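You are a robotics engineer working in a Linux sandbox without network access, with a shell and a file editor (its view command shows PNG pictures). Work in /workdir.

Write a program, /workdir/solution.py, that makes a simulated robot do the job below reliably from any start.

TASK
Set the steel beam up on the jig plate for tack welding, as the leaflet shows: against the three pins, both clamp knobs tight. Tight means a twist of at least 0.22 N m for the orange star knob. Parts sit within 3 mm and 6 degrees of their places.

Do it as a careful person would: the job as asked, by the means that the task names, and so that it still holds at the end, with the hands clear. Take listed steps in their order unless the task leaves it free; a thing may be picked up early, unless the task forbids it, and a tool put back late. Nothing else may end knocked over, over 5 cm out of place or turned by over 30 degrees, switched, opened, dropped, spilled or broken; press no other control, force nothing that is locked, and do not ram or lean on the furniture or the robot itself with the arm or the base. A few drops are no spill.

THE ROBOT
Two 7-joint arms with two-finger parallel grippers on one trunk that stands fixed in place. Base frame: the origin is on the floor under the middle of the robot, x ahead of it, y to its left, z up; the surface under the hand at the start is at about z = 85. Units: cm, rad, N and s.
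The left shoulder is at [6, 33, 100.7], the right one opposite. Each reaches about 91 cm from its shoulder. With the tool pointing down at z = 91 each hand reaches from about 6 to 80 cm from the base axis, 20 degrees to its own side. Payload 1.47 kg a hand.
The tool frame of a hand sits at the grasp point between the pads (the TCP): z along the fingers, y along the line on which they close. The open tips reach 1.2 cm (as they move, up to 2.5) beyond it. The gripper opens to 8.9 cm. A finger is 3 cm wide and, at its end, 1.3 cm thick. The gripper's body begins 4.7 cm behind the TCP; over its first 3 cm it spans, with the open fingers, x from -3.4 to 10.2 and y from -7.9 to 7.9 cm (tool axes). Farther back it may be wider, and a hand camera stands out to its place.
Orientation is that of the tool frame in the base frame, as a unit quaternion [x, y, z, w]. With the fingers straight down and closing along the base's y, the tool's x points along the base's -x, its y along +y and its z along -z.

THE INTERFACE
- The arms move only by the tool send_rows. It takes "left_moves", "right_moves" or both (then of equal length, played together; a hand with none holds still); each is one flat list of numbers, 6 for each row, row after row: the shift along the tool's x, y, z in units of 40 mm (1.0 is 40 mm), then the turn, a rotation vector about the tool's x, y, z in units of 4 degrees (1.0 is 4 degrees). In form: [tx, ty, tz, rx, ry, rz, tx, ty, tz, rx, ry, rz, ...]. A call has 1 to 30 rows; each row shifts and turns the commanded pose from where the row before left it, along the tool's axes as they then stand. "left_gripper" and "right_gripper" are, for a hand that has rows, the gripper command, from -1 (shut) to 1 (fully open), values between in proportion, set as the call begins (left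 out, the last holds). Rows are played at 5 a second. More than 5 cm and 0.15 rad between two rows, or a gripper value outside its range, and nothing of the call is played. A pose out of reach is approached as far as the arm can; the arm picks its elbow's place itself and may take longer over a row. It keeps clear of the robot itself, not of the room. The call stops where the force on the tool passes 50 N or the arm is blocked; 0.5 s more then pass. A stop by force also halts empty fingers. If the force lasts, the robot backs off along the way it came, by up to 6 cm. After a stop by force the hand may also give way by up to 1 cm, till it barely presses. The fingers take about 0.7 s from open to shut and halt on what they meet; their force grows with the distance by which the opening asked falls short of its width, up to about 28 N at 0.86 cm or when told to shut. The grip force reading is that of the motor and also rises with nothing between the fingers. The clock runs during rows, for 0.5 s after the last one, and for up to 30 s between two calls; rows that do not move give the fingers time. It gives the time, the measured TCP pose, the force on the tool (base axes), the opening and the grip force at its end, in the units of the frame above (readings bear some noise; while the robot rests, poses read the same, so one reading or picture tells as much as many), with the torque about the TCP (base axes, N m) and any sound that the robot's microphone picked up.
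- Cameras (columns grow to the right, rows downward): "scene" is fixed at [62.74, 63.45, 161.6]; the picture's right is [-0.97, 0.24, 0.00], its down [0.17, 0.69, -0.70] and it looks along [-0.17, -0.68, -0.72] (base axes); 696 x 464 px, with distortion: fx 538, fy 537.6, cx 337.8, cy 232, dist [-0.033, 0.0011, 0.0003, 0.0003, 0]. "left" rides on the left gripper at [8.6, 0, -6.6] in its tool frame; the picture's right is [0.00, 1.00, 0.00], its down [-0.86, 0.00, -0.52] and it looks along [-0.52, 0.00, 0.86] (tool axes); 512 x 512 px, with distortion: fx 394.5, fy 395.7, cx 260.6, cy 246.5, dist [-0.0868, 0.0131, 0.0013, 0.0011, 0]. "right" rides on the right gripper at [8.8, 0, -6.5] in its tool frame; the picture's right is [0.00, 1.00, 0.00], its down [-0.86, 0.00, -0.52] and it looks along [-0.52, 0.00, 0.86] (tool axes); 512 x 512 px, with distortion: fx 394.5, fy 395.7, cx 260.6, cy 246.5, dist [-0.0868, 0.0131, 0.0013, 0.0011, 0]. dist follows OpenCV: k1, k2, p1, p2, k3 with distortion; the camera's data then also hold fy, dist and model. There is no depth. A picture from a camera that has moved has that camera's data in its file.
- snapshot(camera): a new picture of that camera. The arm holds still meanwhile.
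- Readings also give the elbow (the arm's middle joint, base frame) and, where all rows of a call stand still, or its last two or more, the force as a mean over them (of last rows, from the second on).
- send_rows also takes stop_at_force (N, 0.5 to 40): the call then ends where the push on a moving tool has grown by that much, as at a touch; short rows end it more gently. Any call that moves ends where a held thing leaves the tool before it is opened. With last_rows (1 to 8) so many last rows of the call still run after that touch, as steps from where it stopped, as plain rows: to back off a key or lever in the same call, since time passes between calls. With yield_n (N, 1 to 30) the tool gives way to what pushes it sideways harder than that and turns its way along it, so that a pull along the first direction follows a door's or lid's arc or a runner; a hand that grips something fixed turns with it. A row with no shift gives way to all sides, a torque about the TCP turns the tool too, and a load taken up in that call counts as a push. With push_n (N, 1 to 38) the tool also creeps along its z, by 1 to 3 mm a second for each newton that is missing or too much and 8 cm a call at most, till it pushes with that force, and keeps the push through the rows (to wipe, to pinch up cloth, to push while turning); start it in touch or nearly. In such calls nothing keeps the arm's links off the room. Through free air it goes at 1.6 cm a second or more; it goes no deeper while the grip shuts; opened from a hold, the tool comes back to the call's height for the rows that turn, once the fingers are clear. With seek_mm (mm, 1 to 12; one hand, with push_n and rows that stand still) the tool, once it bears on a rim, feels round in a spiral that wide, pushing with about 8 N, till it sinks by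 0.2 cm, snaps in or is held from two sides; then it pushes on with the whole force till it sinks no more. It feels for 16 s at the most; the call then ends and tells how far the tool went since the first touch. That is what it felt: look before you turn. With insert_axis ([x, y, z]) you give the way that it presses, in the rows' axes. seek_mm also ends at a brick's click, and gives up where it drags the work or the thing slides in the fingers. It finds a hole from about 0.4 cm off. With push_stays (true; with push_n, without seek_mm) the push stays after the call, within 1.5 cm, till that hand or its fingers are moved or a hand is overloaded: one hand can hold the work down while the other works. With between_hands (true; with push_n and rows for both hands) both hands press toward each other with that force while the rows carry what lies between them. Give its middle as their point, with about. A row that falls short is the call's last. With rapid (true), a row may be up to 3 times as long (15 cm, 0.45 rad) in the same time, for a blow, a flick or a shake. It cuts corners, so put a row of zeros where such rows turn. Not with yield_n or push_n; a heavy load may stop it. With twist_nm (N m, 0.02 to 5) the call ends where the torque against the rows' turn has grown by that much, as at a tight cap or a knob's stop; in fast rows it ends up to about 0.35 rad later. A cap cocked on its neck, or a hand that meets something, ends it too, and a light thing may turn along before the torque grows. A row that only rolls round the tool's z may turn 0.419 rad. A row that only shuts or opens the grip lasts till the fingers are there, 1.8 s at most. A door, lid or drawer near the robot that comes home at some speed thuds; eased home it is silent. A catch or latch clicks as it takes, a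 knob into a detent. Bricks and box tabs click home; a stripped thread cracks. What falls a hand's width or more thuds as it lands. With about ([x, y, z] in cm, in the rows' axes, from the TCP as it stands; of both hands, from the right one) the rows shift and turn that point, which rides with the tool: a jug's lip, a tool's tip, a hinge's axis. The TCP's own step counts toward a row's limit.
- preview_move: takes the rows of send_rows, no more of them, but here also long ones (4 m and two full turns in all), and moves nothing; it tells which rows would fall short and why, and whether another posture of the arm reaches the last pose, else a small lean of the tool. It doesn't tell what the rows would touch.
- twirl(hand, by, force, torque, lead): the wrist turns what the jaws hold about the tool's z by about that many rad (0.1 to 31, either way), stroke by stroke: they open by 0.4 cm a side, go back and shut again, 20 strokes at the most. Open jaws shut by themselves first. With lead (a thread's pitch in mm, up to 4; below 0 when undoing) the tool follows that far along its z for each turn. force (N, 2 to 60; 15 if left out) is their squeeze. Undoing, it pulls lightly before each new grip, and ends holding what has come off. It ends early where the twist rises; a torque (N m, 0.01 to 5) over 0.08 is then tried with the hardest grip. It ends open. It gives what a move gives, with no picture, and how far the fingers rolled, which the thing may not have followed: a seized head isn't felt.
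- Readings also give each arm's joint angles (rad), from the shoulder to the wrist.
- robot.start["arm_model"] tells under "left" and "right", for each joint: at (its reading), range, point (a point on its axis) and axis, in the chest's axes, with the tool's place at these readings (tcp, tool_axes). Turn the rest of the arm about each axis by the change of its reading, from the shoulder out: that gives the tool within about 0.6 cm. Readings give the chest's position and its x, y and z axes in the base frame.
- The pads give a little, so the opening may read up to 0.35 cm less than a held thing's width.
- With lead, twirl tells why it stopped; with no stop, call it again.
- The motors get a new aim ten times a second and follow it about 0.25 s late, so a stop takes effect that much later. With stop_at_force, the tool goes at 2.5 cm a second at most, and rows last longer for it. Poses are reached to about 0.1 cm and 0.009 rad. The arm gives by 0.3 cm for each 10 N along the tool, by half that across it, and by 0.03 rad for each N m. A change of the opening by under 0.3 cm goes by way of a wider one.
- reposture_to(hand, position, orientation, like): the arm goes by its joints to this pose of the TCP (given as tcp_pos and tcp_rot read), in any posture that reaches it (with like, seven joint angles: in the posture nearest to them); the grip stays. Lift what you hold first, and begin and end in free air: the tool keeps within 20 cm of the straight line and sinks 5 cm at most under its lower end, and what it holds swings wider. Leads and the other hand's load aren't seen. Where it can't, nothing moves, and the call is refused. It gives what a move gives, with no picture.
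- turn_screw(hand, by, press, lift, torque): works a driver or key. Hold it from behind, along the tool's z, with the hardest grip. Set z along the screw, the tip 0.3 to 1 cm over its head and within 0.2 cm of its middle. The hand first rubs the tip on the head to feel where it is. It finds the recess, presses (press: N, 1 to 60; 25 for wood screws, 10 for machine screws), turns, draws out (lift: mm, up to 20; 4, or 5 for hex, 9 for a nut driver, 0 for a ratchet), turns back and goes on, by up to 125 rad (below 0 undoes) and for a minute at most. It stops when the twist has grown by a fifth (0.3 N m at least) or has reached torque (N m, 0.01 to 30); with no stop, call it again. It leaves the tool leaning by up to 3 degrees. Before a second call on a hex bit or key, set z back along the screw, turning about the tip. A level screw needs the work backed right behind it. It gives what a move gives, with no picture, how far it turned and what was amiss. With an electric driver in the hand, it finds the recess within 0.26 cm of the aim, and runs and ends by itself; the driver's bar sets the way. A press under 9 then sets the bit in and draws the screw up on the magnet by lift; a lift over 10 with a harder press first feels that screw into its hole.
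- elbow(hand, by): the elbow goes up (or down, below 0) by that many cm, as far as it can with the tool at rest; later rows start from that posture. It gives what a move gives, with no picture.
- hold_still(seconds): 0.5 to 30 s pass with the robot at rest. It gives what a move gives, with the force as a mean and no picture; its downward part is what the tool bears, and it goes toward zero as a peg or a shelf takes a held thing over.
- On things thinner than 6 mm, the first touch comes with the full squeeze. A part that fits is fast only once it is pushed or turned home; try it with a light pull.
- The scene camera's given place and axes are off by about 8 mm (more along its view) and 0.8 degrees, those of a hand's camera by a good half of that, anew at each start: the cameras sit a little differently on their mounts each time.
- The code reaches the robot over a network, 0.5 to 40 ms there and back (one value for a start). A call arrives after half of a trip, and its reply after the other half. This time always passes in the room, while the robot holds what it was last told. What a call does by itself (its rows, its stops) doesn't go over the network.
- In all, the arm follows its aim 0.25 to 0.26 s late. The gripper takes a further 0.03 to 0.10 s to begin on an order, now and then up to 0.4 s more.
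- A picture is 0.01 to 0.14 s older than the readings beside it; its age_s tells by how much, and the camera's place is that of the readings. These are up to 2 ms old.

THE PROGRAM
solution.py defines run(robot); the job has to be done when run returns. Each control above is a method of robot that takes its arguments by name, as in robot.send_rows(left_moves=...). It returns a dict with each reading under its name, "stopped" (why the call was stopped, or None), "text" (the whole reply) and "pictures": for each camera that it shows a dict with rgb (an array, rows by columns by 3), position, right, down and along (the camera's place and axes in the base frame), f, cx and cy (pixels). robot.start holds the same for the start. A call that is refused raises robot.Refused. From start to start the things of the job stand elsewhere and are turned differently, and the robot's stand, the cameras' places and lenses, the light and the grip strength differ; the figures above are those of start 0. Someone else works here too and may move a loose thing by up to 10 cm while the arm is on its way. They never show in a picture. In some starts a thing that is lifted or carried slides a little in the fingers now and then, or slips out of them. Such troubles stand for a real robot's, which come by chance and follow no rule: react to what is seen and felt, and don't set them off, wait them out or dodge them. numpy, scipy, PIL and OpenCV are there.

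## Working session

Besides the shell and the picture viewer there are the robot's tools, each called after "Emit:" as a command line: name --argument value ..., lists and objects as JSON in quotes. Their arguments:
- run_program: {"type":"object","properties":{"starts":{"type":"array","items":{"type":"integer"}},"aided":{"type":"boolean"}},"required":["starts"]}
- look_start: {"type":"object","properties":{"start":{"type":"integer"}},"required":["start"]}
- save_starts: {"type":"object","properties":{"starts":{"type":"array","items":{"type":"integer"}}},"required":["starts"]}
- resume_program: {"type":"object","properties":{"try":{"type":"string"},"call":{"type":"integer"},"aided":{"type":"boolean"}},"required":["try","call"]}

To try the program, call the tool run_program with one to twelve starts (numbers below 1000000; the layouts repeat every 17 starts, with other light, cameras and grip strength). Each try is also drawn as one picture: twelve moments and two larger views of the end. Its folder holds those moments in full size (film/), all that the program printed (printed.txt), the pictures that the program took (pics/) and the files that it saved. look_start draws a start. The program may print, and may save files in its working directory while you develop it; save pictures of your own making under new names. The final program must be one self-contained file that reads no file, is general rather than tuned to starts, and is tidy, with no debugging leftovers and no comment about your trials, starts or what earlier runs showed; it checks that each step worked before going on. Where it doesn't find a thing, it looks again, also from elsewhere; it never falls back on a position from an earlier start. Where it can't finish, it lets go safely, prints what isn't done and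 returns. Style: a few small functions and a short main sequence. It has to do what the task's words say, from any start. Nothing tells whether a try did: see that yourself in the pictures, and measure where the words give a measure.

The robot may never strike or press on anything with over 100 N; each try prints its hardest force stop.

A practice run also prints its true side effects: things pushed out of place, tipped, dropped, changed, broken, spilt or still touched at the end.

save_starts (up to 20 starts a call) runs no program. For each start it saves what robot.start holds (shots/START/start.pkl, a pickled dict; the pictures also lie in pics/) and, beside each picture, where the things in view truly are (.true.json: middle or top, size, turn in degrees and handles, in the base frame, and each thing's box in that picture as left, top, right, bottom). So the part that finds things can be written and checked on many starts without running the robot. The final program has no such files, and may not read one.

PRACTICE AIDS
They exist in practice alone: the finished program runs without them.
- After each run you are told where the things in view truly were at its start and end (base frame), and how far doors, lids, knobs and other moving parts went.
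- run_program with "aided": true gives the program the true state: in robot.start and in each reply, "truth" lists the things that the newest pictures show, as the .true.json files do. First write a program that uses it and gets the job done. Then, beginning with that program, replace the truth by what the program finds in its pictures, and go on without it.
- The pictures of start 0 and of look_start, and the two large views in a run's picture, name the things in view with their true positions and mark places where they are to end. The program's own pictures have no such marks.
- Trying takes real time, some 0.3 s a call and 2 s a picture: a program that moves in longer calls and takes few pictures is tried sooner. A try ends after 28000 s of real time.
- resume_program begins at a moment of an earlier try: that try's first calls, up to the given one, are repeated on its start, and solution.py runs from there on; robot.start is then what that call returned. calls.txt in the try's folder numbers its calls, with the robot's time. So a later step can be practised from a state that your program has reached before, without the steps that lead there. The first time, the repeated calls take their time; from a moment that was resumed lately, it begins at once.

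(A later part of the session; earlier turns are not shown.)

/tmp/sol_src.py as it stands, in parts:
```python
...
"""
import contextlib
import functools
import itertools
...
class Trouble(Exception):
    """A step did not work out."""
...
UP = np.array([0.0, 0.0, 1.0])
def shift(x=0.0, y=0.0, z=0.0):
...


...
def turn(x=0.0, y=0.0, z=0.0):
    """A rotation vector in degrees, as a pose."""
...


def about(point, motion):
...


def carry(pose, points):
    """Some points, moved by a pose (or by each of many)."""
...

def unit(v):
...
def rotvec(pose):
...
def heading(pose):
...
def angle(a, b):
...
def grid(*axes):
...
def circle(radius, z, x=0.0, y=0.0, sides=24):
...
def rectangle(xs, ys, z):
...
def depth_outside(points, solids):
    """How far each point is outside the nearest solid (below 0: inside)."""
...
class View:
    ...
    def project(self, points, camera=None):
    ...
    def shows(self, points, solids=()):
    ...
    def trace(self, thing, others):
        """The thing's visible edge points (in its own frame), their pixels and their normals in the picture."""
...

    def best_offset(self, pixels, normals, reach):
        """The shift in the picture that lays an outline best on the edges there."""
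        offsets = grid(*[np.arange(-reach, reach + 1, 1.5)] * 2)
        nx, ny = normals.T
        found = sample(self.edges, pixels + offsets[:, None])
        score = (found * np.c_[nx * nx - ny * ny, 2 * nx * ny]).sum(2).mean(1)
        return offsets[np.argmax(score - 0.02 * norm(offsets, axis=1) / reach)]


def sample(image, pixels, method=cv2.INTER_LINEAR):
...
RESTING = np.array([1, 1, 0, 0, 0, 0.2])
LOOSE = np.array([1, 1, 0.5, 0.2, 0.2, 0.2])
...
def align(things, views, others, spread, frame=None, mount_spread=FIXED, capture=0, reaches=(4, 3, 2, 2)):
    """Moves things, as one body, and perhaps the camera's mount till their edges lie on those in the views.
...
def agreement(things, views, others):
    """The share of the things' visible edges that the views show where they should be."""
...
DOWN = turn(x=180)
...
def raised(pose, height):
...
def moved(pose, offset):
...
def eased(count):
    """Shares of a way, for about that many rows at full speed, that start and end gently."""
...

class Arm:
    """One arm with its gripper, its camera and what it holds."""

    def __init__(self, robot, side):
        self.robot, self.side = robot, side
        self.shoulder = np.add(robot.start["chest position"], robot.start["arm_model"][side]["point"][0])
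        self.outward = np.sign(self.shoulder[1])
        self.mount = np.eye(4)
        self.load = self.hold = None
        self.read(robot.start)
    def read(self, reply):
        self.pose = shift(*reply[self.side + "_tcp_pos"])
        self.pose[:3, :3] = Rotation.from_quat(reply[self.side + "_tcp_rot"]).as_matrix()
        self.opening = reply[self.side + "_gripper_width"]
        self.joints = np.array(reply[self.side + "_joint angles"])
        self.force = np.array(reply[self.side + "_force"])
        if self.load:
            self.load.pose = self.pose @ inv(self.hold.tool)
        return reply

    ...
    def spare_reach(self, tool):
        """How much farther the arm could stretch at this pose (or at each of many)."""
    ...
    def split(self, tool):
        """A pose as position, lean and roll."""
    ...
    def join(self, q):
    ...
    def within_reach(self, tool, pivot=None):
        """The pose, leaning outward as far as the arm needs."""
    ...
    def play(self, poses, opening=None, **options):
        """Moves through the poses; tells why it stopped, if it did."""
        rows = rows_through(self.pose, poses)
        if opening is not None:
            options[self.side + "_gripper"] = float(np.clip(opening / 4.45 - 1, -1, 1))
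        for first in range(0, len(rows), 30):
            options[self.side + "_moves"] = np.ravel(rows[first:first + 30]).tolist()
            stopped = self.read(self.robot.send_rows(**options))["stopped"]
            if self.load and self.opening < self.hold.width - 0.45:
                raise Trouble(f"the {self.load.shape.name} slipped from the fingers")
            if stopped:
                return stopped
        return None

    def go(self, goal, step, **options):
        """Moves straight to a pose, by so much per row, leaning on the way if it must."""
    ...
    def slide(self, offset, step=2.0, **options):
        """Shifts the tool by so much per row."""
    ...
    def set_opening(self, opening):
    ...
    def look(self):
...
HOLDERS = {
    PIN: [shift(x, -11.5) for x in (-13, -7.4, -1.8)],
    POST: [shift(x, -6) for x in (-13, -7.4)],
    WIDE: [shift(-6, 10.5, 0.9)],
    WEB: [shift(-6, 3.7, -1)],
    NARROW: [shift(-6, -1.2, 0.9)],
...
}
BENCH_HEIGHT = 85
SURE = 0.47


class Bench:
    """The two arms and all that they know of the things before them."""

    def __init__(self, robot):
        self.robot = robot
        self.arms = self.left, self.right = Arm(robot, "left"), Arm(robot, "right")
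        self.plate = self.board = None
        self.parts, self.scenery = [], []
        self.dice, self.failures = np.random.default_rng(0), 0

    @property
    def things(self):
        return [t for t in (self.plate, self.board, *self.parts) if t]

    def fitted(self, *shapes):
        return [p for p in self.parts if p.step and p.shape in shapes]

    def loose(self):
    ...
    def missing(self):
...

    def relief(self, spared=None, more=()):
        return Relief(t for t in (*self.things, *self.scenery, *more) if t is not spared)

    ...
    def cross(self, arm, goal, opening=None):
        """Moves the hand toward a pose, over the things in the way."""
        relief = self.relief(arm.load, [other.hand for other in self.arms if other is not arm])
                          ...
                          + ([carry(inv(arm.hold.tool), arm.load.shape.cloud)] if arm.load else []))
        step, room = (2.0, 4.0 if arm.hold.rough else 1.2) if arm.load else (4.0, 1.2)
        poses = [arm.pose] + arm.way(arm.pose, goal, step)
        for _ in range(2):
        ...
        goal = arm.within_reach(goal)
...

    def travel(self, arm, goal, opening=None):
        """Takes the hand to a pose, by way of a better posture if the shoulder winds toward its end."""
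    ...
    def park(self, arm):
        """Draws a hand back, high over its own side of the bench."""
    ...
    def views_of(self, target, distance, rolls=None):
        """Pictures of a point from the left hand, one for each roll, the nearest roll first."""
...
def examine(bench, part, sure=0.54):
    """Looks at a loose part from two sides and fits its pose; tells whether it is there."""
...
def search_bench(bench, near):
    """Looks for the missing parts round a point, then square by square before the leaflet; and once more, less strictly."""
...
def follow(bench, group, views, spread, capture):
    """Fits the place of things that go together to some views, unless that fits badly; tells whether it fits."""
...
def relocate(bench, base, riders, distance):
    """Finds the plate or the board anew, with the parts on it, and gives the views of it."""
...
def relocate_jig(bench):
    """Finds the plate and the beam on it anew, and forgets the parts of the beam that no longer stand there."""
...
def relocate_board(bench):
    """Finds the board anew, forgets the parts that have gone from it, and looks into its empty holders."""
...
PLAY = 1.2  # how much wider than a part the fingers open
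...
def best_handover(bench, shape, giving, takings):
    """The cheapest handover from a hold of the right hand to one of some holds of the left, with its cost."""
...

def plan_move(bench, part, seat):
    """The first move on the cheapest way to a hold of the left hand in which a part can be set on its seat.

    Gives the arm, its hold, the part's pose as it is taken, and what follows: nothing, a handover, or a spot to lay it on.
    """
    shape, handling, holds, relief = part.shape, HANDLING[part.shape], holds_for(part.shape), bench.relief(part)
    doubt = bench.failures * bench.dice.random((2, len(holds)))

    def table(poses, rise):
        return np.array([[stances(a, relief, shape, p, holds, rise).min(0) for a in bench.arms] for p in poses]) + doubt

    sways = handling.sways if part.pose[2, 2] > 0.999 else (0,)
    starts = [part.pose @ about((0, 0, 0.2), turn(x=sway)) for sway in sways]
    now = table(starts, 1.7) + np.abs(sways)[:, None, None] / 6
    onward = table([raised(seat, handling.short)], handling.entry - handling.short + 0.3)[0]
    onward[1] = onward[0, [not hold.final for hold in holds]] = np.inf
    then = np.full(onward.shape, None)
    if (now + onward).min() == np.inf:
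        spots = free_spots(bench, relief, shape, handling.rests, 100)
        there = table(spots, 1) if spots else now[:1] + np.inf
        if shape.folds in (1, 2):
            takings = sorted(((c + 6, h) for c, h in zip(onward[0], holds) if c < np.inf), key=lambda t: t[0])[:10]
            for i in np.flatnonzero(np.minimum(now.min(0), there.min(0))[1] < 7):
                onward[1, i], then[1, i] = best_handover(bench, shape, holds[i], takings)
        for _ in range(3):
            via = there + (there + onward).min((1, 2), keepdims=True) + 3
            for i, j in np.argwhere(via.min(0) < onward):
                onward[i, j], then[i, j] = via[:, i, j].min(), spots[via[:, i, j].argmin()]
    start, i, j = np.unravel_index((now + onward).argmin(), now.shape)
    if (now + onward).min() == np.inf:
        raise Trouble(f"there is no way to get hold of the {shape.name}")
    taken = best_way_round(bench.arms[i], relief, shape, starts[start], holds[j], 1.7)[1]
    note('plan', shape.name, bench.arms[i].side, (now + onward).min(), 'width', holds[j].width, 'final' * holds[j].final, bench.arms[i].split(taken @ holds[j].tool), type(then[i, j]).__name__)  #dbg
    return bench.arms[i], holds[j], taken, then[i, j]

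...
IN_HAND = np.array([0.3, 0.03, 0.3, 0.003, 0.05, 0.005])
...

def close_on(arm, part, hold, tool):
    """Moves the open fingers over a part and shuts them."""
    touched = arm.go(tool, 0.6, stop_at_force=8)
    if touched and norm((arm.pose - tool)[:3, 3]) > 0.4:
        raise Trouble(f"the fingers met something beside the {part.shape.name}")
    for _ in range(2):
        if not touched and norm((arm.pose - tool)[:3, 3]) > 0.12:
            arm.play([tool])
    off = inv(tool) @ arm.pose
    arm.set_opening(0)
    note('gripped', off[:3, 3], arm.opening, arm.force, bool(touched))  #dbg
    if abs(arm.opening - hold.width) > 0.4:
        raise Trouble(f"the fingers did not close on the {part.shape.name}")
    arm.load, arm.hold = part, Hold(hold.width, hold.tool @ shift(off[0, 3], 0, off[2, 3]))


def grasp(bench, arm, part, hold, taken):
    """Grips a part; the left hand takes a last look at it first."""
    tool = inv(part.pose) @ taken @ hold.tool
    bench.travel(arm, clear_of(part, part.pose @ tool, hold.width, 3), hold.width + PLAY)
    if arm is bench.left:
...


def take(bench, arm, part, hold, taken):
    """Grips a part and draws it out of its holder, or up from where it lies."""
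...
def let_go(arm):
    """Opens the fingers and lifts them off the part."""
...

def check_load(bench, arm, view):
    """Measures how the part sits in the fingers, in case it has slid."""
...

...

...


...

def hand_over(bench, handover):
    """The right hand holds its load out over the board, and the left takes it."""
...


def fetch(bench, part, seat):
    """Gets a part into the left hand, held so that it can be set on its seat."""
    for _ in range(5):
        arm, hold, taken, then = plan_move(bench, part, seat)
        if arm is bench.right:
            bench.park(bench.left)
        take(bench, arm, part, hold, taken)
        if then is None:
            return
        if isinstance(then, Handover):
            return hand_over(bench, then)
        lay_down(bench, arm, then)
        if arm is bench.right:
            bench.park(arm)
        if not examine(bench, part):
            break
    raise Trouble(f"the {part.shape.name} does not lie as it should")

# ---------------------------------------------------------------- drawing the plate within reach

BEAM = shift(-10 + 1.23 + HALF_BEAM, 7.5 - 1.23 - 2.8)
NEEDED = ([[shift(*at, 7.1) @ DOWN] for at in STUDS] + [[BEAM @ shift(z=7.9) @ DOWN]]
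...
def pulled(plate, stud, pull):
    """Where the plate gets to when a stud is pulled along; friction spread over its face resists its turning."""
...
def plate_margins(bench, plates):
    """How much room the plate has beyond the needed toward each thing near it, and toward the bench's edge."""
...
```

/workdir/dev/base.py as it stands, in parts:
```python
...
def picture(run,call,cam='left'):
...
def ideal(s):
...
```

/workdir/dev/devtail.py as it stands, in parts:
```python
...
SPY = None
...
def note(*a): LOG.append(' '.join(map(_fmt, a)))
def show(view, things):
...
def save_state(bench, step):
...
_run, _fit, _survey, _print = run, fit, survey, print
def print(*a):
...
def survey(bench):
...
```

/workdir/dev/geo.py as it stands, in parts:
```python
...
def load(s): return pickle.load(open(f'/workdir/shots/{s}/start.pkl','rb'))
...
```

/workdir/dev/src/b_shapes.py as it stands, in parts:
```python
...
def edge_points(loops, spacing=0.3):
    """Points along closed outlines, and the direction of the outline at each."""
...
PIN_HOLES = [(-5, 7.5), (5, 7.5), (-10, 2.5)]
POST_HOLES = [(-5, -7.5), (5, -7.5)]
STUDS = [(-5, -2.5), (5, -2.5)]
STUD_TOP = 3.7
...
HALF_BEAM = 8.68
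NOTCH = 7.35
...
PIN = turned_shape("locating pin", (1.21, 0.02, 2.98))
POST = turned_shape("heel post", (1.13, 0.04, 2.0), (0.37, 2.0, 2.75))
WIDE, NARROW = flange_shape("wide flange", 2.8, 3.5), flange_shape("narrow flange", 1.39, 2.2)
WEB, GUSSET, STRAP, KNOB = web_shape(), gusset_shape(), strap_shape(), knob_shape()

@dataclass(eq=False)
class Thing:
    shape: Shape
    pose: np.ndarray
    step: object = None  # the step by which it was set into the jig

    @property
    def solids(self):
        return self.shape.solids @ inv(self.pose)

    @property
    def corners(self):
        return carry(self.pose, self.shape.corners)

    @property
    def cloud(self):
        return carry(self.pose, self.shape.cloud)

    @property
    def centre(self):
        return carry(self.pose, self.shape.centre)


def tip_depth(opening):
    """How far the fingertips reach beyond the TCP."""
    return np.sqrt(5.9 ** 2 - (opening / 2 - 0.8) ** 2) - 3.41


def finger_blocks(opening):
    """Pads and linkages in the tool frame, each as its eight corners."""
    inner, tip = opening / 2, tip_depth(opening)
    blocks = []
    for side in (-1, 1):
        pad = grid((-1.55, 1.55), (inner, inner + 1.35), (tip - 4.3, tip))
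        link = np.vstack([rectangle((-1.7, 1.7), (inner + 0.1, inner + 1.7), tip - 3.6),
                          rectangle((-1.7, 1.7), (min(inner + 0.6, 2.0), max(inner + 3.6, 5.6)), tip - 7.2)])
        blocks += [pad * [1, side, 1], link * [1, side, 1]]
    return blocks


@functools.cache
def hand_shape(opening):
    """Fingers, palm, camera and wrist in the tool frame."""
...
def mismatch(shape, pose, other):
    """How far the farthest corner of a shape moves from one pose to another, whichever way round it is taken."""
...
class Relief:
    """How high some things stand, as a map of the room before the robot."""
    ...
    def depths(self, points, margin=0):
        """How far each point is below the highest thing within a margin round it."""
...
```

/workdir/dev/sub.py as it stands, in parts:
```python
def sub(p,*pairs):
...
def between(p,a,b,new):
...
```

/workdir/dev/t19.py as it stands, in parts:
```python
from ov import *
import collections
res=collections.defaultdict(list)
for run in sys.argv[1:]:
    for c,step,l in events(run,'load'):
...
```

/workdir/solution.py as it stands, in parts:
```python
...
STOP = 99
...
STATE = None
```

```bash
cd /workdir/dev; cat src/h_*.py src/i_*.py; cat devtail.py build.py
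```

```text
# ---------------------------------------------------------------- drawing the plate within reach

BEAM = shift(-10 + 1.23 + HALF_BEAM, 7.5 - 1.23 - 2.8)
NEEDED = ([[shift(*at, 7.1) @ DOWN] for at in STUDS] + [[BEAM @ shift(z=7.9) @ DOWN]]
          + [[BEAM @ shift(x, 0, 6.5) @ turn(x=a) @ shift(z=2.5) @ DOWN for a in (-26, 0, 26)] for x in (-NOTCH, NOTCH)])
HOOK = 2.4


def shortfall(arm, plates, wanted):
    """For poses of the plate, by how much the tool poses that the job needs lack some spare reach, in all."""
    return sum((wanted - np.max([arm.spare_reach(plates @ tool) for tool in tools], 0)).clip(0) for tools in NEEDED)


def pulled(plate, stud, pull):
    """Where the plate gets to when a stud is pulled along; friction spread over its face resists its turning."""
    for _ in range(3):
        at = carry(plate, (*stud, 0))
        lever = at - plate[:3, 3]
        spin = np.cross(lever, pull / 3)[2] / (10 ** 2 + lever @ lever)
        plate = moved(about(at, twist([0, 0, 0, 0, 0, spin])) @ plate, pull / 3)
    return plate


def plate_margins(bench, plates):
    """How much room the plate has beyond the needed toward each thing near it, and toward the bench's edge."""
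    rim = carry(shift(z=-0.5), edge_points([rectangle((-12.5, 12.5), (-10, 10), 0)], 1.5)[0])
    points = np.concatenate([carry(plate, rim) for plate in plates])
    top, leaflet = bench.scenery
    near = [t for t in (bench.board, leaflet, *bench.loose()) if t.corners[:, 2].min() < plates[0, 2, 3] - 1.6]
    margins = [depth_outside(points, t.solids).reshape(len(plates), -1).min(1) - 1.2 for t in near]
    inside = carry(inv(top.pose), plates[:, :3, 3])[:, 1] - top.shape.corners[:, 1].min()
    return np.array(margins + [inside - 4.6])


def plan_pull(bench):
    """The first of the few pulls on the studs that best bring the work within the left arm's reach."""
    arm = bench.left
    allowed = plate_margins(bench, bench.plate.pose[None]).clip(max=0)
    pulls = [(stud, length * way) for stud in STUDS for length in (1.5, 3, 5) for way in circle(1, 0, sides=18)]
    front, best = [(0.0, bench.plate.pose, None)], (4 * shortfall(arm, bench.plate.pose, 1.2), None)
    for _ in range(5):
        tries = [(cost + 0.5 + 0.1 * norm(pull), pulled(plate, stud, pull), first or (stud, pull))
                 for cost, plate, first in front for stud, pull in pulls
                 if max(norm((carry(plate, (*stud, 0)) + s * pull - arm.shoulder)[:2]) for s in (0, 1)) < 80]
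        plates = np.array([t[1] for t in tries])
        short = shortfall(arm, plates, 1.2)
        costs = np.array([t[0] for t in tries]) + 4 * short + 100 * (plate_margins(bench, plates) < allowed).any(0)
        order = np.argsort(costs)
        _, distinct = np.unique(plates[order][:, :2, [0, 3]].dot(np.diag([12, 1])).round(), axis=0, return_index=True)
        front = [tries[i] for i in order[np.sort(distinct)[:14]] if costs[i] < 100]
        if front and costs[order[0]] < best[0]:
            best = (costs[order[0]], front[0][2])
        if not front or not short[order[0]]:
            break
    return best[1]


def pull_stud(bench, stud, pull):
    """Puts the fingers over a stud and draws it along with one pad, making up for what the arm gives."""
    arm, way = bench.left, unit(pull)
    at = carry(bench.plate.pose, (*stud, STUD_TOP - 1))
    tools = [shift(*at) @ turn(z=np.degrees(np.arctan2(way[1], way[0])) + side) @ DOWN @ shift(z=1 - tip_depth(HOOK))
             for side in (90, -90)]
    tool = min(tools, key=lambda t: abs(arm.roll(t) - 180) + 0.2 * abs(arm.roll(t) - arm.roll(arm.pose)))
    for offset in (3 * UP, pull + 1.1 * way):
        tool = moved(arm.within_reach(moved(tool, offset), at + offset), -offset)
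    bench.travel(arm, raised(tool, 4), HOOK)
    if not arm.go(tool, 0.6, stop_at_force=8):
        start, sent = arm.pose, 0
        for _ in range(3):
            left_to_go = pull + 1.1 * way - (arm.pose - start)[:3, 3]
            if norm(left_to_go) < 0.4 or arm.slide(left_to_go, 0.5):
                break
            sent += left_to_go
        arm.slide((arm.pose - start)[:3, 3] - sent - 0.8 * way if norm(arm.force) > 15 else -0.8 * way, 0.6)
    arm.go(raised(arm.pose, 5), 2)


def draw_plate_near(bench):
    """Draws the plate toward the left arm till the arm can work on it with the tool upright."""
    for _ in range(12):
        note('short', shortfall(bench.left, bench.plate.pose, .75))  #dbg
        pull = shortfall(bench.left, bench.plate.pose, 0.75) and plan_pull(bench)
        if not pull:
            return
        note('pull', pull, 'expect', pulled(bench.plate.pose, *pull)[:3, 3], heading(pulled(bench.plate.pose, *pull)))  #dbg
        pull_stud(bench, *pull)
        relocate_jig(bench)
# ---------------------------------------------------------------- setting the parts in

STEPS = ([(PIN, PLATE, shift(*at)) for at in PIN_HOLES]
         + [(WIDE, PLATE, BEAM), (WEB, WIDE, shift(z=0.6))]
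         + [(GUSSET, WEB, shift(x)) for x in (-NOTCH, NOTCH)]
         + [(POST, PLATE, shift(*at)) for at in POST_HOLES]
         + [(STRAP, PLATE, shift(*at, 2.0)) for at in STUDS]
         + [(KNOB, PLATE, shift(*at, 3.0)) for at in STUDS]
         + [(NARROW, WEB, shift(z=4.5))])
OFF_THE_PINS = np.array([0.4, -0.4, 0])
TIGHT = 0.35


def follow_jig(bench, view):
    """Corrects the places of the plate and of the beam on it from a new view."""
    if not follow(bench, [bench.plate] + bench.fitted(PIN, POST, STRAP, KNOB), [view], RESTING * 0.1, 0):
        raise Trouble("the jig plate is not where it was")
    beam = bench.fitted(WIDE, WEB, GUSSET)
    if beam and not follow(bench, beam, [view], RESTING * 0.1, 0):
        follow(bench, beam, [view], RESTING, 40)


def line_up(arm, pose):
    """Comes down on a pose in short steps, each of which takes out what the arm's friction left over."""
    for height in (0.85, 0.55, 0.3, 0.2, 0.15):
        tool = arm.within_reach(raised(pose, height) @ arm.hold.tool)
        arm.play(arm.way(arm.pose, tool, 1.0) if arm.pose[2, 3] - tool[2, 3] > 1 else [tool])
        if height < 0.6 and norm((arm.load.pose - pose)[:2, 3]) < 0.06:
            break
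    note('lined up', arm.load.pose[:3, 3] - pose[:3, 3], np.degrees(rotvec(arm.load.pose @ inv(pose))))  #dbg


def bring(bench, support, place):
    """Carries the load over its place on a support, and lines it up just short of going in."""
    arm = bench.left
    handling = HANDLING[arm.load.shape]
    bench.travel(arm, raised(support.pose @ place, max(handling.entry + 1.3, handling.over)) @ arm.hold.tool)
    view = arm.look()
    follow_jig(bench, view)
    check_load(bench, arm, view)
    line_up(arm, raised(support.pose @ place, handling.entry))


def goes_in(arm, seat, on_beam):
    """Lowers the load into its seat, pushing and feeling round for the way in if need be."""
    short = HANDLING[arm.load.shape].short
    goal = raised(seat, short + 0.5 * bool(short))
    for seek in ({}, {"seek_mm": 2}) if on_beam else ({"seek_mm": 4},) * 2:
        if lower(arm, goal) < 0.2:
            return True
        arm.play([arm.pose] * (3 if seek else 8), push_n=10, insert_axis=(-arm.pose[2, :3]).tolist(), **seek)
        note('seek', seek, arm.load.pose[:3, 3] - seat[:3, 3], arm.force)  #dbg
    return lower(arm, goal) < 0.2


def insert(bench, support, place):
    arm = bench.left
    for _ in range(2):
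        bring(bench, support, place)
        if goes_in(arm, support.pose @ place, support is not bench.plate):
            return
        arm.go(raised(arm.pose, HANDLING[arm.load.shape].entry + 0.5), 0.5)
    raise Trouble(f"the {arm.load.shape.name} does not go in")


def slide_to_pins(bench):
    """Slides the beam, by the held part, against the two side pins and then against the end pin."""
    arm, plate = bench.left, bench.plate.pose
    arm.slide(0.1 * UP)
    for direction in ((0, 1, 0), (-1, 0, 0)):
        way = plate[:3, :3] @ direction
        left_to_go = ((plate @ BEAM)[:3, 3] - arm.load.pose[:3, 3]) @ way
        stopped = arm.slide(way * (max(left_to_go, 0) + 0.5), 0.1, stop_at_force=10)
        note('slide', (inv(plate) @ arm.load.pose)[:3, 3], arm.force, bool(stopped))  #dbg


def beam_is_home(bench):
    return mismatch(WIDE, bench.fitted(WIDE)[0].pose, bench.plate.pose @ BEAM) < 0.2


def push_beam_home(bench):
    """Takes the beam by its web, turns it square and slides it back against the pins."""
    arm, web, hold = bench.left, bench.fitted(WEB)[0], holds_for(WEB)[0]
    riders = [(part, inv(web.pose) @ part.pose) for part in bench.fitted(WIDE, GUSSET)]
    grasp(bench, arm, web, hold, best_way_round(arm, bench.relief(web), WEB, web.pose, hold, 0)[1])
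    square = min(bench.plate.pose @ shift(*OFF_THE_PINS) @ BEAM @ WEB.symmetries, key=lambda p: norm(p - web.pose))
    arm.go(raised(square, web.pose[2, 3] - square[2, 3]) @ arm.hold.tool, 0.3, stop_at_force=20)
    slide_to_pins(bench)
    let_go(arm)
    for part, offset in riders:
        part.pose = web.pose @ offset


def keep_beam_home(bench):
    """Sees to it that the beam still lies against the three pins, as long as it is not clamped."""
    for _ in range(3):
        if not bench.fitted(WEB) or bench.fitted(KNOB) or beam_is_home(bench):
            return
        relocate_jig(bench)
        note('beam off', (inv(bench.plate.pose @ BEAM) @ bench.fitted(WIDE)[0].pose)[:3, 3], heading(inv(bench.plate.pose) @ bench.fitted(WIDE)[0].pose))  #dbg
        if not beam_is_home(bench):
            push_beam_home(bench)
            relocate_jig(bench)
    raise Trouble("the beam does not lie against the pins")


def tighten(bench):
    """Runs the held knob down its stud till the wrist feels it tight."""
    arm = bench.left
    for _ in range(5):
        reply = arm.read(bench.robot.twirl(hand=arm.side, by=31, force=25, torque=TIGHT, lead=1.25))
        note('twirl', reply['text'][reply['text'].find('fingers rolled'):].replace('\n', ' | '), arm.pose[:3, 3])  #dbg
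        if "torque asked for" in (reply["stopped"] or ""):
            return
    let_go(arm)
    raise Trouble("the star knob does not get tight")


def sits(bench, part, seat, views):
    """Tells whether some views show a part on its seat, and notes it as fitted if so."""
    guesses = [seat @ turn(z=a) for a in range(0, 60, 5)] if part.shape is KNOB else [seat]
    seen = max((Thing(part.shape, guess) for guess in guesses), key=lambda guess: bench.score([guess], views))
    others = [t for t in bench.things if t is not part]
    align([seen], views, others, LOOSE * 0.2)
    off, score = inv(seat) @ seen.pose, agreement([seen], views, others)
    note('confirm', part.shape.name, off[:3, 3], np.degrees(rotvec(off)), score)  #dbg
    show(views[0], others + [seen])  #dbg
    part.fitted = score > 0.42 and norm(off[:3, 3]) < 0.3 and angle(off[:3, 2], UP) < 6
    if part.fitted:
        part.pose = seat @ turn(z=heading(off) * (part.shape in (KNOB, STRAP)))
    return part.fitted


def confirm(bench, part, support, place):
    """Checks that a part sits in its place: from where the hand is, and from two sides if that leaves doubt."""
    view = bench.left.look()
    follow_jig(bench, view)
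    if not sits(bench, part, support.pose @ place, [view]):
        views = bench.views_of(part.centre, 17 + part.shape.radius, (110, 250))
        if not sits(bench, part, support.pose @ place, views):
            raise Trouble(f"the {part.shape.name} does not sit in its place")


def set_in(bench, part, support, place):
    """Sets the held part into its place on a support."""
    arm, shape = bench.left, part.shape
    seat = best_way_round(arm, bench.relief(part), shape, raised(support.pose @ place, HANDLING[shape].short), arm.hold, 0.6)[1]
    place = inv(support.pose) @ raised(seat, -HANDLING[shape].short)
    if shape in (WIDE, KNOB):
        bring(bench, support, shift(*OFF_THE_PINS * (shape is WIDE)) @ place)
        lower(arm, support.pose @ place)
    else:
        insert(bench, support, place)
    if shape in (WIDE, WEB):
        slide_to_pins(bench)
    if shape is KNOB:
        tighten(bench)
    let_go(arm)
    confirm(bench, part, support, place)


def free_hands(bench):
    """Lays down what the hands hold, and opens them."""
    for arm in bench.arms:
        with contextlib.suppress(Trouble):
            if arm.load and not arm.load.fitted and arm.opening > 0.25:
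                put_away(bench, arm)
        arm.load = None
        arm.set_opening(min(arm.opening + PLAY, 8.9))


def recover(bench, part):
    """Frees the hands, and finds the jig, the board and the part that gave trouble anew."""
    free_hands(bench)
    if part in bench.loose():
        bench.parts.remove(part)
    bench.park(bench.right)
    relocate_jig(bench)
    relocate_board(bench)
    search_bench(bench, part.centre)


def fit(bench, shape, support_shape, place):
    """Does one step of the leaflet, trying again after trouble."""
    support = bench.plate if support_shape is PLATE else bench.fitted(support_shape)[0]
    for bench.failures in range(7):
        part = min((p for p in bench.loose() if p.shape is shape), key=lambda p: norm(p.centre - bench.plate.centre))
        try:
            keep_beam_home(bench)
            fetch(bench, part, support.pose @ place)
            return set_in(bench, part, support, place)
        except Trouble as trouble:
            print(f"Trying again: {trouble}.")
            recover(bench, part)
    raise Trouble(f"the {shape.name} could not be set in")


def prepare(bench):
    """Finds everything and brings the plate within reach, starting afresh after trouble."""
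    for _ in range(3):
        try:
            survey(bench)
            return draw_plate_near(bench)
        except Trouble as trouble:
            print(f"Looking again: {trouble}.")
    raise Trouble("the things for the job were not all found")


def run(robot):
    bench, to_do = Bench(robot), list(STEPS)
    try:
        prepare(bench)
        while to_do:
            fit(bench, *to_do[0])
            to_do.pop(0)
        print("The beam is set up against the pins and both knobs are tight.")
    except (Trouble, robot.Refused) as trouble:
        print(f"Stopped: {trouble}. Not set in:", ", ".join(shape.name for shape, _, _ in to_do))
    with contextlib.suppress(Trouble, robot.Refused):
        free_hands(bench)
        bench.park(bench.left)


# ================= development wrapper =================
import pickle, time, traceback, base64, zlib
np.set_printoptions(precision=2, suppress=True, linewidth=200)
LOG = []
class Spy:
    def __init__(s, robot):
        s._r = robot; s.start = robot.start; s.Refused = robot.Refused; s.calls = 0; s.t = 0
    def __getattr__(s, name):
        f = getattr(s._r, name)
        def g(**k):
            r = f(**k); s.calls += 1; s.t = r.get('time_s', s.t); s.last = r
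            side = 'right' if ('right_moves' in k or k.get('hand') == 'right' or k.get('camera') == 'right') else 'left'
            extra = [l for l in r['text'].split('\n') if not l.split(':')[0].startswith(('left_', 'right_', 'time_s', 'chest', 'left joints allow', 'right joints allow'))]
            if name == 'snapshot': LOG.append('      #%d snapshot %s age %s' % (s.calls, k['camera'], r['pictures'][k['camera']].get('age_s')))
            elif name != 'preview_move':
                LOG.append('      #%d t%.1f %s n%d %s p%s F%s T%s w%.2f J%s e%.0f %s' % (s.calls, s.t, name, len(k.get(side + '_moves', [])) // 6, {a: b for a, b in k.items() if 'moves' not in a and a != 'camera'}, r[side + '_tcp_pos'], r[side + '_force'], r[side + '_wrist_torque'], r[side + '_gripper_width'], np.round(r[side + '_joint angles'], 1).tolist(), r[side + '_elbow'][2], '' if name == 'snapshot' else ' | '.join(extra).replace('the force on the tool changed by as much as was asked; the commanded pose now lies on the row\'s line, as far along as the tool got', 'touch')))
            return r
        return g
SPY = None
def _fmt(x):
    if isinstance(x, (float, np.floating)): return '%.2f' % x
    if isinstance(x, (list, tuple)): return '(' + ' '.join(map(_fmt, x)) + ')'
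    return str(x)
def note(*a): LOG.append(' '.join(map(_fmt, a)))
def show(view, things):
    im = cv2.resize(np.clip(view.colour[..., ::-1], 0, 255).astype(np.uint8), None, fx=2, fy=2, interpolation=cv2.INTER_CUBIC)
    for t in things:
        for p in view.trace(t, things)[1]: cv2.circle(im, tuple(np.rint(((p + .5) * 2 - .5) * 16).astype(int)), 14, (0, 0, 255), -1, cv2.LINE_AA, 4)
    cv2.imwrite('o%03d.jpg' % SPY.calls, im)
    pickle.dump(dict(truth=SPY.last.get('truth'), tool=view.tool, mount=view.mount, things=[(t.shape.name, t.pose, t.fitted) for t in things]), open('o%03d.pkl' % SPY.calls, 'wb'))
SHAPES = {s.name: s for s in (PLATE, BOARD, *HOLDERS)}
def save_state(bench, step):
    pack = lambda t: t and (t.shape.name, t.pose, t.fitted, t.shape.corners)
    d = dict(step=step, calls=SPY.calls, mounts=[bench.left.mount, bench.right.mount], parts=[pack(t) for t in bench.parts], scenery=[pack(t) for t in bench.scenery], **{k: pack(getattr(bench, k)) for k in ('plate', 'board')})
    pickle.dump(d, open('state%02d.pkl' % step, 'wb'))
def load_state(bench, d):
    un = lambda t: t and Thing(SHAPES.get(t[0]) or slab_shape(t[0], t[3]), t[1], t[2])
    bench.left.mount[:], bench.right.mount[:] = d['mounts']; bench.parts = [un(t) for t in d['parts']]
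    for k in ('plate', 'board'): setattr(bench, k, un(d[k]))
    bench.scenery = [un(t) for t in d['scenery']]
_run, _fit, _survey, _print = run, fit, survey, print
def print(*a):
    note('PRINT', *a); _print(*a)
    if sum(l.startswith('PRINT') for l in LOG) > PATIENCE or a[0].startswith('Looking'): raise SystemExit
def fit(bench, *step):
    i = [k for k, s in enumerate(STEPS) if s[2] is step[2]][0]
    if STATE and i < STATE['step']: return
    note('=== step', i, step[0].name, 'call', SPY.calls, 't', SPY.t, 'cpu', time.process_time()); save_state(bench, i)
    if i >= STOP: raise SystemExit
    return _fit(bench, *step)
def survey(bench):
    if STATE: SPY.calls = STATE['calls']; load_state(bench, STATE)
    else: _survey(bench)
def run(robot):
    global SPY
    SPY = Spy(robot); t0 = time.time()
    if STATE: SPY.start = dict(STATE_START, **robot.start)
    try: _run(SPY)
    except SystemExit: pass
    except Exception: note(traceback.format_exc()); _print(traceback.format_exc()[-400:])
    note('end t', SPY.t, 'calls', SPY.calls, 'real', time.time() - t0, 'cpu', time.process_time()); _print(LOG[-1])
    open('log.txt', 'w').write('\n'.join(LOG) + '\n')
"""build.py final | build.py dev [stop=N] [resume=runs/NNN_startS:step]"""
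import sys,glob,os,pickle,base64,re
os.chdir(os.path.dirname(os.path.abspath(__file__)))
src='\n\n\n'.join(open(f).read().strip('\n') for f in sorted(glob.glob('src/*.py')))+'\n'
opt=dict(a.split('=') for a in sys.argv[2:])
if sys.argv[1]=='final':
    src=''.join(l for l in src.splitlines(True) if not l.rstrip().endswith('#dbg'))
else:
    src+=open('devtail.py').read()+'STOP = %s\nPATIENCE = %s\nSTATE = None\n'%(opt.get('stop',99),opt.get('patience',3))
    if 'resume' in opt:
        run,step=opt['resume'].split(':'); run=glob.glob('../runs/'+run+'*')[0]; raw=open(f'{run}/state{int(step):02d}.pkl','rb').read()
        st=pickle.load(open('../shots/0/start.pkl','rb')); st={k:st[k] for k in ('chest position','arm_model')}
        src+='STATE = pickle.loads(base64.b64decode(%r))\nSTATE_START = %r\n'%(base64.b64encode(raw),st); print(run,'call',pickle.loads(raw)['calls'])
    if 'extra' in opt: src+=open(opt['extra']).read()
compile(src,'solution.py','exec'); open('../solution.py','w').write(src); print(len(src.splitlines()),'lines')
```

```bash
cd /workdir/dev; cat sub.py; cat base.py | head -80; cat t22.py t10.py; cat lg
```

```text
def sub(p,*pairs):
    import glob
    p=glob.glob('/workdir/dev/src/'+p+'*')[0] if '.' not in p else p
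    s=open(p).read()
    for a,b in zip(pairs[::2],pairs[1::2]):
        assert s.count(a)==1,(p,a,s.count(a)); s=s.replace(a,b)
    open(p,'w').write(s)
def between(p,a,b,new):
    import glob
    p=glob.glob('/workdir/dev/src/'+p+'*')[0] if '.' not in p else p
    s=open(p).read(); i=s.index(a); j=s.index(b,i+1) if b else len(s)
    open(p,'w').write(s[:i]+new+s[j:])
import pickle,json,time,sys,glob,os
_here=os.path.dirname(os.path.abspath(__file__))
_src='\n'.join(open(f).read() for f in sorted(glob.glob(_here+'/src/*.py')))
open('/tmp/sol_src.py','w').write(_src)
exec(compile(_src,'/tmp/sol_src.py','exec'))
def note(*a): print(*a)
def show(*a): pass
np.set_printoptions(precision=2,suppress=True,linewidth=200)
def truth(s): return json.load(open(f'{_here}/../shots/{s}/pics/000_scene.true.json'))['things']
def draw(view,things,scale=2,others=None):
    im=cv2.resize(np.clip(view.colour[...,::-1],0,255).astype(np.uint8),None,fx=scale,fy=scale,interpolation=cv2.INTER_CUBIC)
    for t in things:
        _,px,_=view.trace(t,things if others is None else others)
        for p in px: cv2.circle(im,tuple(np.rint(((p+.5)*scale-.5)*16).astype(int)),14,(0,0,255),-1,cv2.LINE_AA,4)
    return im
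def rundir(n): return sorted(glob.glob(f'{_here}/../runs/{n.rstrip("/")}*'))[0]
def picture(run,call,cam='left'):
    snaps=[int(l.split()[0]) for l in open(rundir(run)+'/calls.txt') if 'snapshot' in l]
    files=sorted(x[:-5] for x in glob.glob(rundir(run)+'/pics/*.json') if '/000_' not in x and 'true' not in x)
    f=files[snaps.index(call)-len(snaps)] if call else f'{rundir(run)}/pics/000_{cam}'; d=json.load(open(f+'.json')); d['rgb']=cv2.imread(f+'.png')[...,::-1].copy(); return d
def start_of(run): return pickle.load(open(f'{_here}/../shots/{int(rundir(run).split("start")[-1])%17}/start.pkl','rb'))
def rview(run,call,mount,opening=8.9,cam='left'):
    d=start_of(run); T=shift(*d[cam+'_tcp_pos']); T[:3,:3]=Rotation.from_quat(d[cam+'_tcp_rot']).as_matrix()
    rel=inv(View(d['pictures'][cam]).stated)@T; p=picture(run,call,cam)
    return View(p,mount,View(p).stated@rel,opening)
def fake(run):
    class R: start=start_of(run)
    return Bench(R)
def ideal(s):
    d=pickle.load(open(f'{_here}/../shots/{s}/start.pkl','rb'))
    class R: start=d
    b=Bench(R); t=truth(s); g=lambda n:[x for x in t if n in x['name']]
    b.plate=Thing(PLATE,shift(*g('jig plate')[0]['centre'][:2],86.9)@turn(z=g('jig plate')[0]['yaw']))
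    B=shift(*g('board')[0]['centre'][:2],87)@turn(z=-135); b.board=Thing(BOARD,B)
    top = Thing(slab_shape("bench", grid((-70, 70), (-20, 60), (-6, -2))), B)
    leaflet = Thing(slab_shape("leaflet", np.vstack([rectangle((-50, 50), (17.4 + 0.4 * z, 37), z - 2) for z in (0, 28)])), B)
    b.scenery=[top,leaflet]
    b.parts=[Thing(sh,B@h) for sh,hs in HOLDERS.items() for h in hs if sh not in (POST,KNOB)]
    b.parts+=[Thing(POST,shift(*x['centre'][:2],x['foot_top_z'][0]+1.4)) for x in g('post')]+[Thing(KNOB,shift(*x['centre'][:2],87)@turn(z=x['yaw'])) for x in g('knob')]
    return b
"""coverage of picking holds on simulated drops"""
from base import *
import base; base.note=lambda *a:0
CASES=pickle.load(open('drops.pkl','rb'))
def scene(c):
    b=ideal(c['s']); b.plate.pose=c['plate']
    for p,(pose,f) in zip(b.parts,c['parts']): p.pose,p.fitted=pose,f
    part=b.parts[c['index']]; part.pose=c['pose']; return b,part
if __name__=='__main__':
    from collections import Counter
    n=Counter(); t0=time.time()
    for k,c in enumerate(CASES):
        if c['pose'][2,3]<84: continue
        b,part=scene(c); rel=b.relief(part); holds=holds_for(part.shape)
        cs=[stances(a,rel,part.shape,part.pose,holds,1.7).min() for a in b.arms]; n[part.shape.name]+=1
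        if min(cs)==np.inf:
            print(k,c['s'],part.shape.name,'board',carry(inv(b.board.pose),part.centre),'plate',carry(inv(b.plate.pose),part.centre)[:2],'up',part.pose[2,:3]); n['fail '+part.shape.name]+=1
    print(n,time.time()-t0)
from base import *
import base; base.note=lambda *a:0
def carry_out(b,part,seat,out):
    for n in range(5):
        arm,hold,taken,then=plan_move(b,part,seat); tool=taken@hold.tool
        out.append('%s%.0f'%(arm.side[0] if then is not None else '',angle(-UP,tool[:3,2])))
        if then is None: return
        if isinstance(then,Handover): out.append('HO'); return
        part.pose=then; out.append('>(%.0f,%.0f)'%tuple((inv(b.board.pose)@then)[:2,3]))
    out.append('LOOP')
if __name__=='__main__':
  for s in map(int,sys.argv[1:]):
    b=ideal(s); t0=time.time(); out=[]
    for k in range(12):
        sp=shortfall(b.left,b.plate.pose,.75)
        if not sp: break
        p=plan_pull(b)
        if p is None: break
        b.plate.pose=pulled(b.plate.pose,*p); out.append('%d:%.1f'%(p[0][0],norm(p[1])))
    L=inv(b.board.pose)@b.plate.pose
    print(s,' '.join(out),'spare %.1f'%sp,L[:2,3],'%.0f'%heading(L),'%.0fs'%(time.time()-t0),end=' | '); t0=time.time(); out=[]
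    for shape,sup,place in STEPS:
        support=b.plate if sup is PLATE else b.fitted(sup)[0]; seat=support.pose@place
        part=min([p for p in b.loose() if p.shape is shape],key=lambda p:norm(p.centre-b.plate.centre))
        o=[]
        try: carry_out(b,part,seat,o)
        except Trouble as e: o.append('FAIL')
        out.append(shape.name.split()[-1][:2]+':'+''.join(o))
        part.pose,part.fitted=seat,True
    print(' '.join(out),'%.0fs'%(time.time()-t0),flush=True)
#!/bin/bash
# lg run from to : log with calls ; lg run : notes only
f=$(ls /workdir/runs/$1*/log.txt)
if [ -z "$2" ]; then grep -v '^      #\|^travel\|^follow\|^found' $f | cut -c1-200; else sed -n "/$2/,/${3:-^end t}/p" $f | grep -v ' snapshot ' | sed 's/ J\[[^]]*\]//; s/send_rows //; s/^ *//; s/\(\.[0-9][0-9]\)[0-9][0-9]*/\1/g; s/left_gripper/g/' | cut -c1-${4:-220}; fi
```

```bash
cd /workdir/dev; cat > e2.py <<'EOF'
from sub import *
# ---- steps live with the bench
sub('e_', '''BENCH_HEIGHT = 85
SURE = 0.47
''', '''BENCH_HEIGHT = 85
SURE = 0.47


@dataclass(eq=False)
class Step:
    """A kind of part and its place in the plate's frame."""
    shape: Shape
    place: np.ndarray


BEAM = shift(-10 + 1.23 + HALF_BEAM, 7.5 - 1.23 - 2.8)
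STEPS = ([Step(PIN, shift(*at)) for at in PIN_HOLES]
         + [Step(WIDE, BEAM), Step(WEB, BEAM @ shift(z=0.6))]
         + [Step(GUSSET, BEAM @ shift(x, 0, 0.6)) for x in (-NOTCH, NOTCH)]
         + [Step(POST, shift(*at)) for at in POST_HOLES]
         + [Step(STRAP, shift(*at, 2.0)) for at in STUDS]
         + [Step(KNOB, shift(*at, 3.0)) for at in STUDS]
         + [Step(NARROW, BEAM @ shift(z=5.1))])
ON_BEAM = (WEB, GUSSET, NARROW)
''',
'''    def relief(self, spared=None, more=()):''', '''    def to_do(self):
        return [step for step in STEPS if all(part.step is not step for part in self.parts)]

    def seat(self, step):
        """Where the part of a step belongs, as the jig now stands."""
        return (self.fitted(WIDE)[0].pose @ inv(BEAM) if step.shape in ON_BEAM else self.plate.pose) @ step.place

    def relief(self, spared=None, more=()):''',
'''        step, room = (2.0, 4.0 if arm.hold.rough else 1.2) if arm.load else (4.0, 1.2)
''', '''        step, room = (2.0, arm.hold.room) if arm.load else (4.0, 1.2)
''')
sub('d_', '''            if self.load and self.opening < self.hold.width - 0.45:
''', '''            if self.load and self.opening < self.hold.width - 0.45:
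                self.hold = Hold(round(self.opening, 1), self.hold.tool, rough=True)
''',
'''class Arm:
''', '''@dataclass
class Hold:
    """The width between the pads and the pose of the tool in the part's frame."""
    width: float
    tool: np.ndarray
    cost: float = 0.0
    final: bool = False  # whether the part can be set into the jig like this
    rough: bool = False  # whether the part may have turned between the pads

    @property
    def room(self):
        """How far over other things the part is carried."""
        return 4.0 if self.rough else 1.2


class Arm:
''')
between('f_', '@dataclass\nclass Hold:', '@dataclass\nclass Handover', '''@dataclass
class Handling:
    """How a kind of part is held, laid down and set in."""
    width: float
    yaws: tuple
    pinches: list  # from above, each as a cost, a point between the pads and the fingertips' least height
    pitches: tuple
    others: list  # from any side, each as a width, the axis along which the fingers close and a point
    rests: list  # the tilts in which it lies still
    entries: tuple  # the heights above its seat at which it must be in line
    slack: float = 0.2  # from how far above its seat it sinks in by itself
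    short: float = 0.0  # how far above its seat the fingers must let go
    sways: tuple = (0,)  # how far it can lean in its holder


def pinches_along(axis, width, xs=(0,), ys=(0,), zs=(0,)):
    return [(width, axis, point) for point in grid(xs, ys, zs)]


PITCHES = (0, 7, 14, 20, 26, 32, -7, -14, -20)
UPRIGHT = np.eye(4)
HANDLING = {
    PIN: Handling(2.46, (0,), [(0, 0, 0, 1.8, 0.6)], PITCHES,
                  pinches_along("y", 2.46, zs=[1.5]) + pinches_along("z", 4.4, ys=(-0.5, 0.5), zs=[0.8]),
                  [UPRIGHT, turn(y=90)], entries=(1.4,), slack=0.6),
    POST: Handling(2.3, (0,), [(0, 0, 0, 1.2, 0.3), (1, 0, 0, 1.4, 0.9)], PITCHES,
                   pinches_along("y", 2.3, zs=[1.0]) + pinches_along("z", 4.15, ys=(-0.5, 0.5), zs=[0.68]),
                   [UPRIGHT, turn(y=90)], entries=(1.4,), slack=0.6),
    WIDE: Handling(5.6, (0,), [(abs(x), x, 0, 0.3, 0.06) for x in (0, -1.5, 1.5)], (0,),
                   pinches_along("y", 5.6, (-3, 0, 3), zs=[0.3]) + pinches_along("z", 0.6, (-3, 0, 3), [1.5], [0.3]),
                   [UPRIGHT], entries=(0.3,)),
    WEB: Handling(0.6, (0,), [(abs(x), x, 0, 3.5, 1.8) for x in (0, -1.5, 1.5)], (0, 14, -14),
                  pinches_along("z", 5.45, (-2.85, 2.85), zs=[2.22]) + pinches_along("z", 4.95, zs=[2.47])
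                  + pinches_along("y", 0.6, (-3, 0, 3), zs=(1.2, 3.3)),
                  [turn(x=90), turn(x=-90)], entries=(0.5,), sways=(0, 5, -5, 9, -9, 12, -12)),
    GUSSET: Handling(0.6, (90,), [(0, 0, 0, 3.9, 3.3)], PITCHES,
                     pinches_along("y", 5.4, zs=[0.5]) + pinches_along("z", 4.4, zs=[2.2])
                     + pinches_along("x", 0.6, zs=[3.3]) + pinches_along("x", 0.6, ys=(-1.4, 1.4), zs=[1.2]),
                     [turn(y=90), turn(y=-90)], entries=(4.5, 2.3), short=1.35),
    STRAP: Handling(2.16, (90, -90), [(0, 0, -0.9, 0.5, -0.5), (1, 0, -0.9, 0.5, 0.1), (1.5, 0, 0.6, 0.5, -0.5)], PITCHES,
                    pinches_along("x", 2.16, ys=(-4.8, -0.9), zs=[0.5]) + pinches_along("z", 1.0, ys=(-4.8, -0.9), zs=[0.5]),
                    [turn(x=8.3), turn(x=180), turn(y=90), turn(y=-90)], entries=(1.6,), slack=0.45),
    KNOB: Handling(3.35, (0,), [(0, 0, 0, 2.0, 0.5)], PITCHES,
                   pinches_along("y", 3.35, zs=[1.9]) + pinches_along("x", 3.45, zs=[1.9]),
                   [UPRIGHT, turn(x=53), turn(x=90)], entries=(0.7,)),
    NARROW: Handling(2.78, (0,), [(abs(x), x, 0, 0.3, -0.5) for x in (0, -1.5, 1.5)] + [(1, 0, 0, 0.3, 0.06)], (0, 7, -7),
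                     pinches_along("y", 2.78, (-4, 0, 4), zs=[0.3]) + pinches_along("z", 0.6, (-4, 0, 4), zs=[0.3]),
                     [UPRIGHT], entries=(0.5,)),
}


def holds_from_above(handling):
    for (cost, *point, low), yaw, pitch in itertools.product(handling.pinches, handling.yaws, handling.pitches):
        a = np.radians(pitch)
        depth = (point[2] - low - 1.55 * abs(np.sin(a))) / np.cos(a) - tip_depth(handling.width)
        yield Hold(handling.width, shift(*point) @ turn(z=yaw) @ DOWN @ turn(y=pitch) @ shift(z=depth), cost, True)


def holds_from_any_side(shape):
    closing = {"x": turn(z=90), "y": UPRIGHT, "z": turn(x=90)}
    for (width, axis, point), pitch, side, (cost, past) in itertools.product(
            HANDLING[shape].others, range(0, 360, 15), (0, 180), ((1, 0.9), (1.5, 0.24), (3, -0.12))):
        tool = shift(*point) @ closing[axis] @ turn(y=pitch) @ turn(z=side) @ shift(z=past - tip_depth(width))
        if depth_outside(carry(inv(tool), shape.cloud), open_hand(width).solids).min() > 0.3:
            yield Hold(width, tool, cost + 0.2 * norm(point - shape.centre), shape in (PIN, POST, KNOB) and axis != "z")


@functools.cache
def holds_for(shape):
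    """All the distinct ways in which the hand can hold a kind of part."""
    holds, known = [], set()
    for hold in (*holds_from_above(HANDLING[shape]), *holds_from_any_side(shape)):
        if tuple(hold.tool.round(3).flat) not in known:
            known.update(tuple(tool.round(3).flat) for tool in shape.symmetries @ hold.tool)
            holds.append(hold)
    return holds


@functools.cache
def open_hand(width):
    """The hand, opened for a part of some width, and as far forward as its fingers come when they shut."""
    return Thing(hand_shape(width + PLAY), shift(z=tip_depth(width) - tip_depth(width + PLAY)))


def stances(arm, relief, poses, holds, rise):
    """What it costs an arm to hold a part and to lift it, for each of some poses and each hold."""
    tools = poses[:, None] @ np.array([hold.tool for hold in holds])
    lean, roll = np.degrees(np.arccos(-tools[..., 2, 2].clip(-1, 1))), arm.roll(tools)
    spare = np.minimum(arm.spare_reach(tools), arm.spare_reach(raised(tools, rise)))
    costs = (lean / 20 + 4 * abs(tools[..., 2, 1]) + 0.5 * (2 - spare).clip(0) + (abs(roll - 180) - 130).clip(0) / 30
             + abs(roll - arm.roll(arm.pose)) / 400 + [hold.cost for hold in holds])
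    costs[(lean > 65) | (abs(tools[..., 2, 1]) > 0.75) | (spare < 0.4) | (abs(roll - 180) > 169 - lean / 2)] = np.inf
    widths = np.array([hold.width for hold in holds])
    for width in set(widths):
        hand = open_hand(width)
        for points, margin, penalty in ((hand.corners, 0, np.inf), (hand.cloud, 0, np.inf), (hand.cloud, 0.6, 1.5)):
            tried = (costs < np.inf) & (widths == width)
            costs[tried] += np.where(relief.depths(carry(tools[tried], points), margin).max(1) > 0, penalty, 0)
    return costs


def best_way_round(arm, relief, shape, pose, hold, rise):
    """The pose, turned as the shape's symmetry allows, at which the arm has the hold best; with its cost."""
    costs = stances(arm, relief, pose @ shape.symmetries, [hold], rise)[:, 0]
    return costs.min(), pose @ shape.symmetries[costs.argmin()]


def sixths(costs):
    """From stances 15 degrees apart: by how many sixths of a turn, up to four, the hand can go clockwise from each."""
    free = np.cumprod([np.roll(costs < np.inf, n, 0) for n in range(17)], 0).sum(0)
    return (free - 1).clip(0) // 4


def seat_stances(arm, relief, shape, seat, holds):
    """The ways round in which a part can go on its seat, and what it costs to set it in so with each hold."""
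    handling = HANDLING[shape]
    poses = seat @ (PIN if shape is KNOB else shape).symmetries
    costs = stances(arm, relief, raised(poses, handling.short), holds, handling.entries[0] + 0.4 - handling.short)
    if shape is KNOB:
        costs += np.array([np.inf, 2, 1, 0.5, 0])[sixths(costs)]
    return poses, costs


def free_spots(bench, relief, shape, rests, count):
    """Poses in which a part can lie on the board with room round it.

    A long part may lie on the rails; a short one keeps off the holders' holes and the board's rim.
    """
    board, spots, long = bench.board.pose, [], shape.radius > 8
    holes = Relief(Thing(s, board @ holder) for s in (PIN, POST, WEB, GUSSET) for holder in HOLDERS[s] if shape.radius < 4)
    low, high = ((-17, -15.5), (17, 15.5)) if long else ((-15, -10), (15, 13.5))
    for _ in range(200 * count):
        pose = shift(*bench.dice.uniform(-14, 14, 2)) @ turn(z=15 * bench.dice.integers(24)) @ rests[len(spots) % len(rests)]
        corners = carry(pose, shape.corners)
        if ((corners[:, :2] > low) & (corners[:, :2] < high)).all():
            pose = board @ raised(pose, -corners[:, 2].min())
            cloud = carry(pose, np.vstack([shape.cloud, (shape.cloud + shape.centre) / 2]))
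            if max(relief.depths(cloud, 0.8).max(), holes.depths(cloud).max()) < (0.95 if long else 0.05):
                spots.append(raised(pose, relief.depths(cloud).max()))
        if len(spots) == count:
            break
    return spots


''')
between('f_', 'def plan_move', None, '''def plan_move(bench, part, seat):
    """The first move on the cheapest way to a hold of the left hand in which a part can be set on its seat.

    Gives the arm, its hold, the part's pose as it is taken, and what follows: nothing, a handover, or a spot to lay it on.
    """
    shape, handling, holds, relief = part.shape, HANDLING[part.shape], holds_for(part.shape), bench.relief(part)
    doubt = bench.failures * bench.dice.random((2, len(holds)))

    def table(poses, rise):
        return doubt + [[stances(arm, relief, p @ shape.symmetries, holds, rise).min(0) for arm in bench.arms] for p in poses]

    sways = handling.sways if part.pose[2, 2] > 0.999 else (0,)
    starts = [part.pose @ about((0, 0, 0.2), turn(x=sway)) for sway in sways]
    now = table(starts, 1.7) + np.abs(sways)[:, None, None] / 6
    onward, then = np.full(doubt.shape, np.inf), np.full(doubt.shape, None)
    onward[0] = np.where([hold.final for hold in holds], seat_stances(bench.left, relief, shape, seat, holds)[1].min(0), np.inf)
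    if (now + onward).min() == np.inf and now.min() < np.inf:
        spots = free_spots(bench, relief, shape, handling.rests, 48)
        there = table(spots, 1) if spots else now[:1] + np.inf
        if shape.folds in (1, 2):
            takings = sorted(((c + 6, h) for c, h in zip(onward[0], holds) if c < np.inf), key=lambda t: t[0])[:10]
            for i in np.flatnonzero(np.minimum(now.min(0), there.min(0))[1] < 7):
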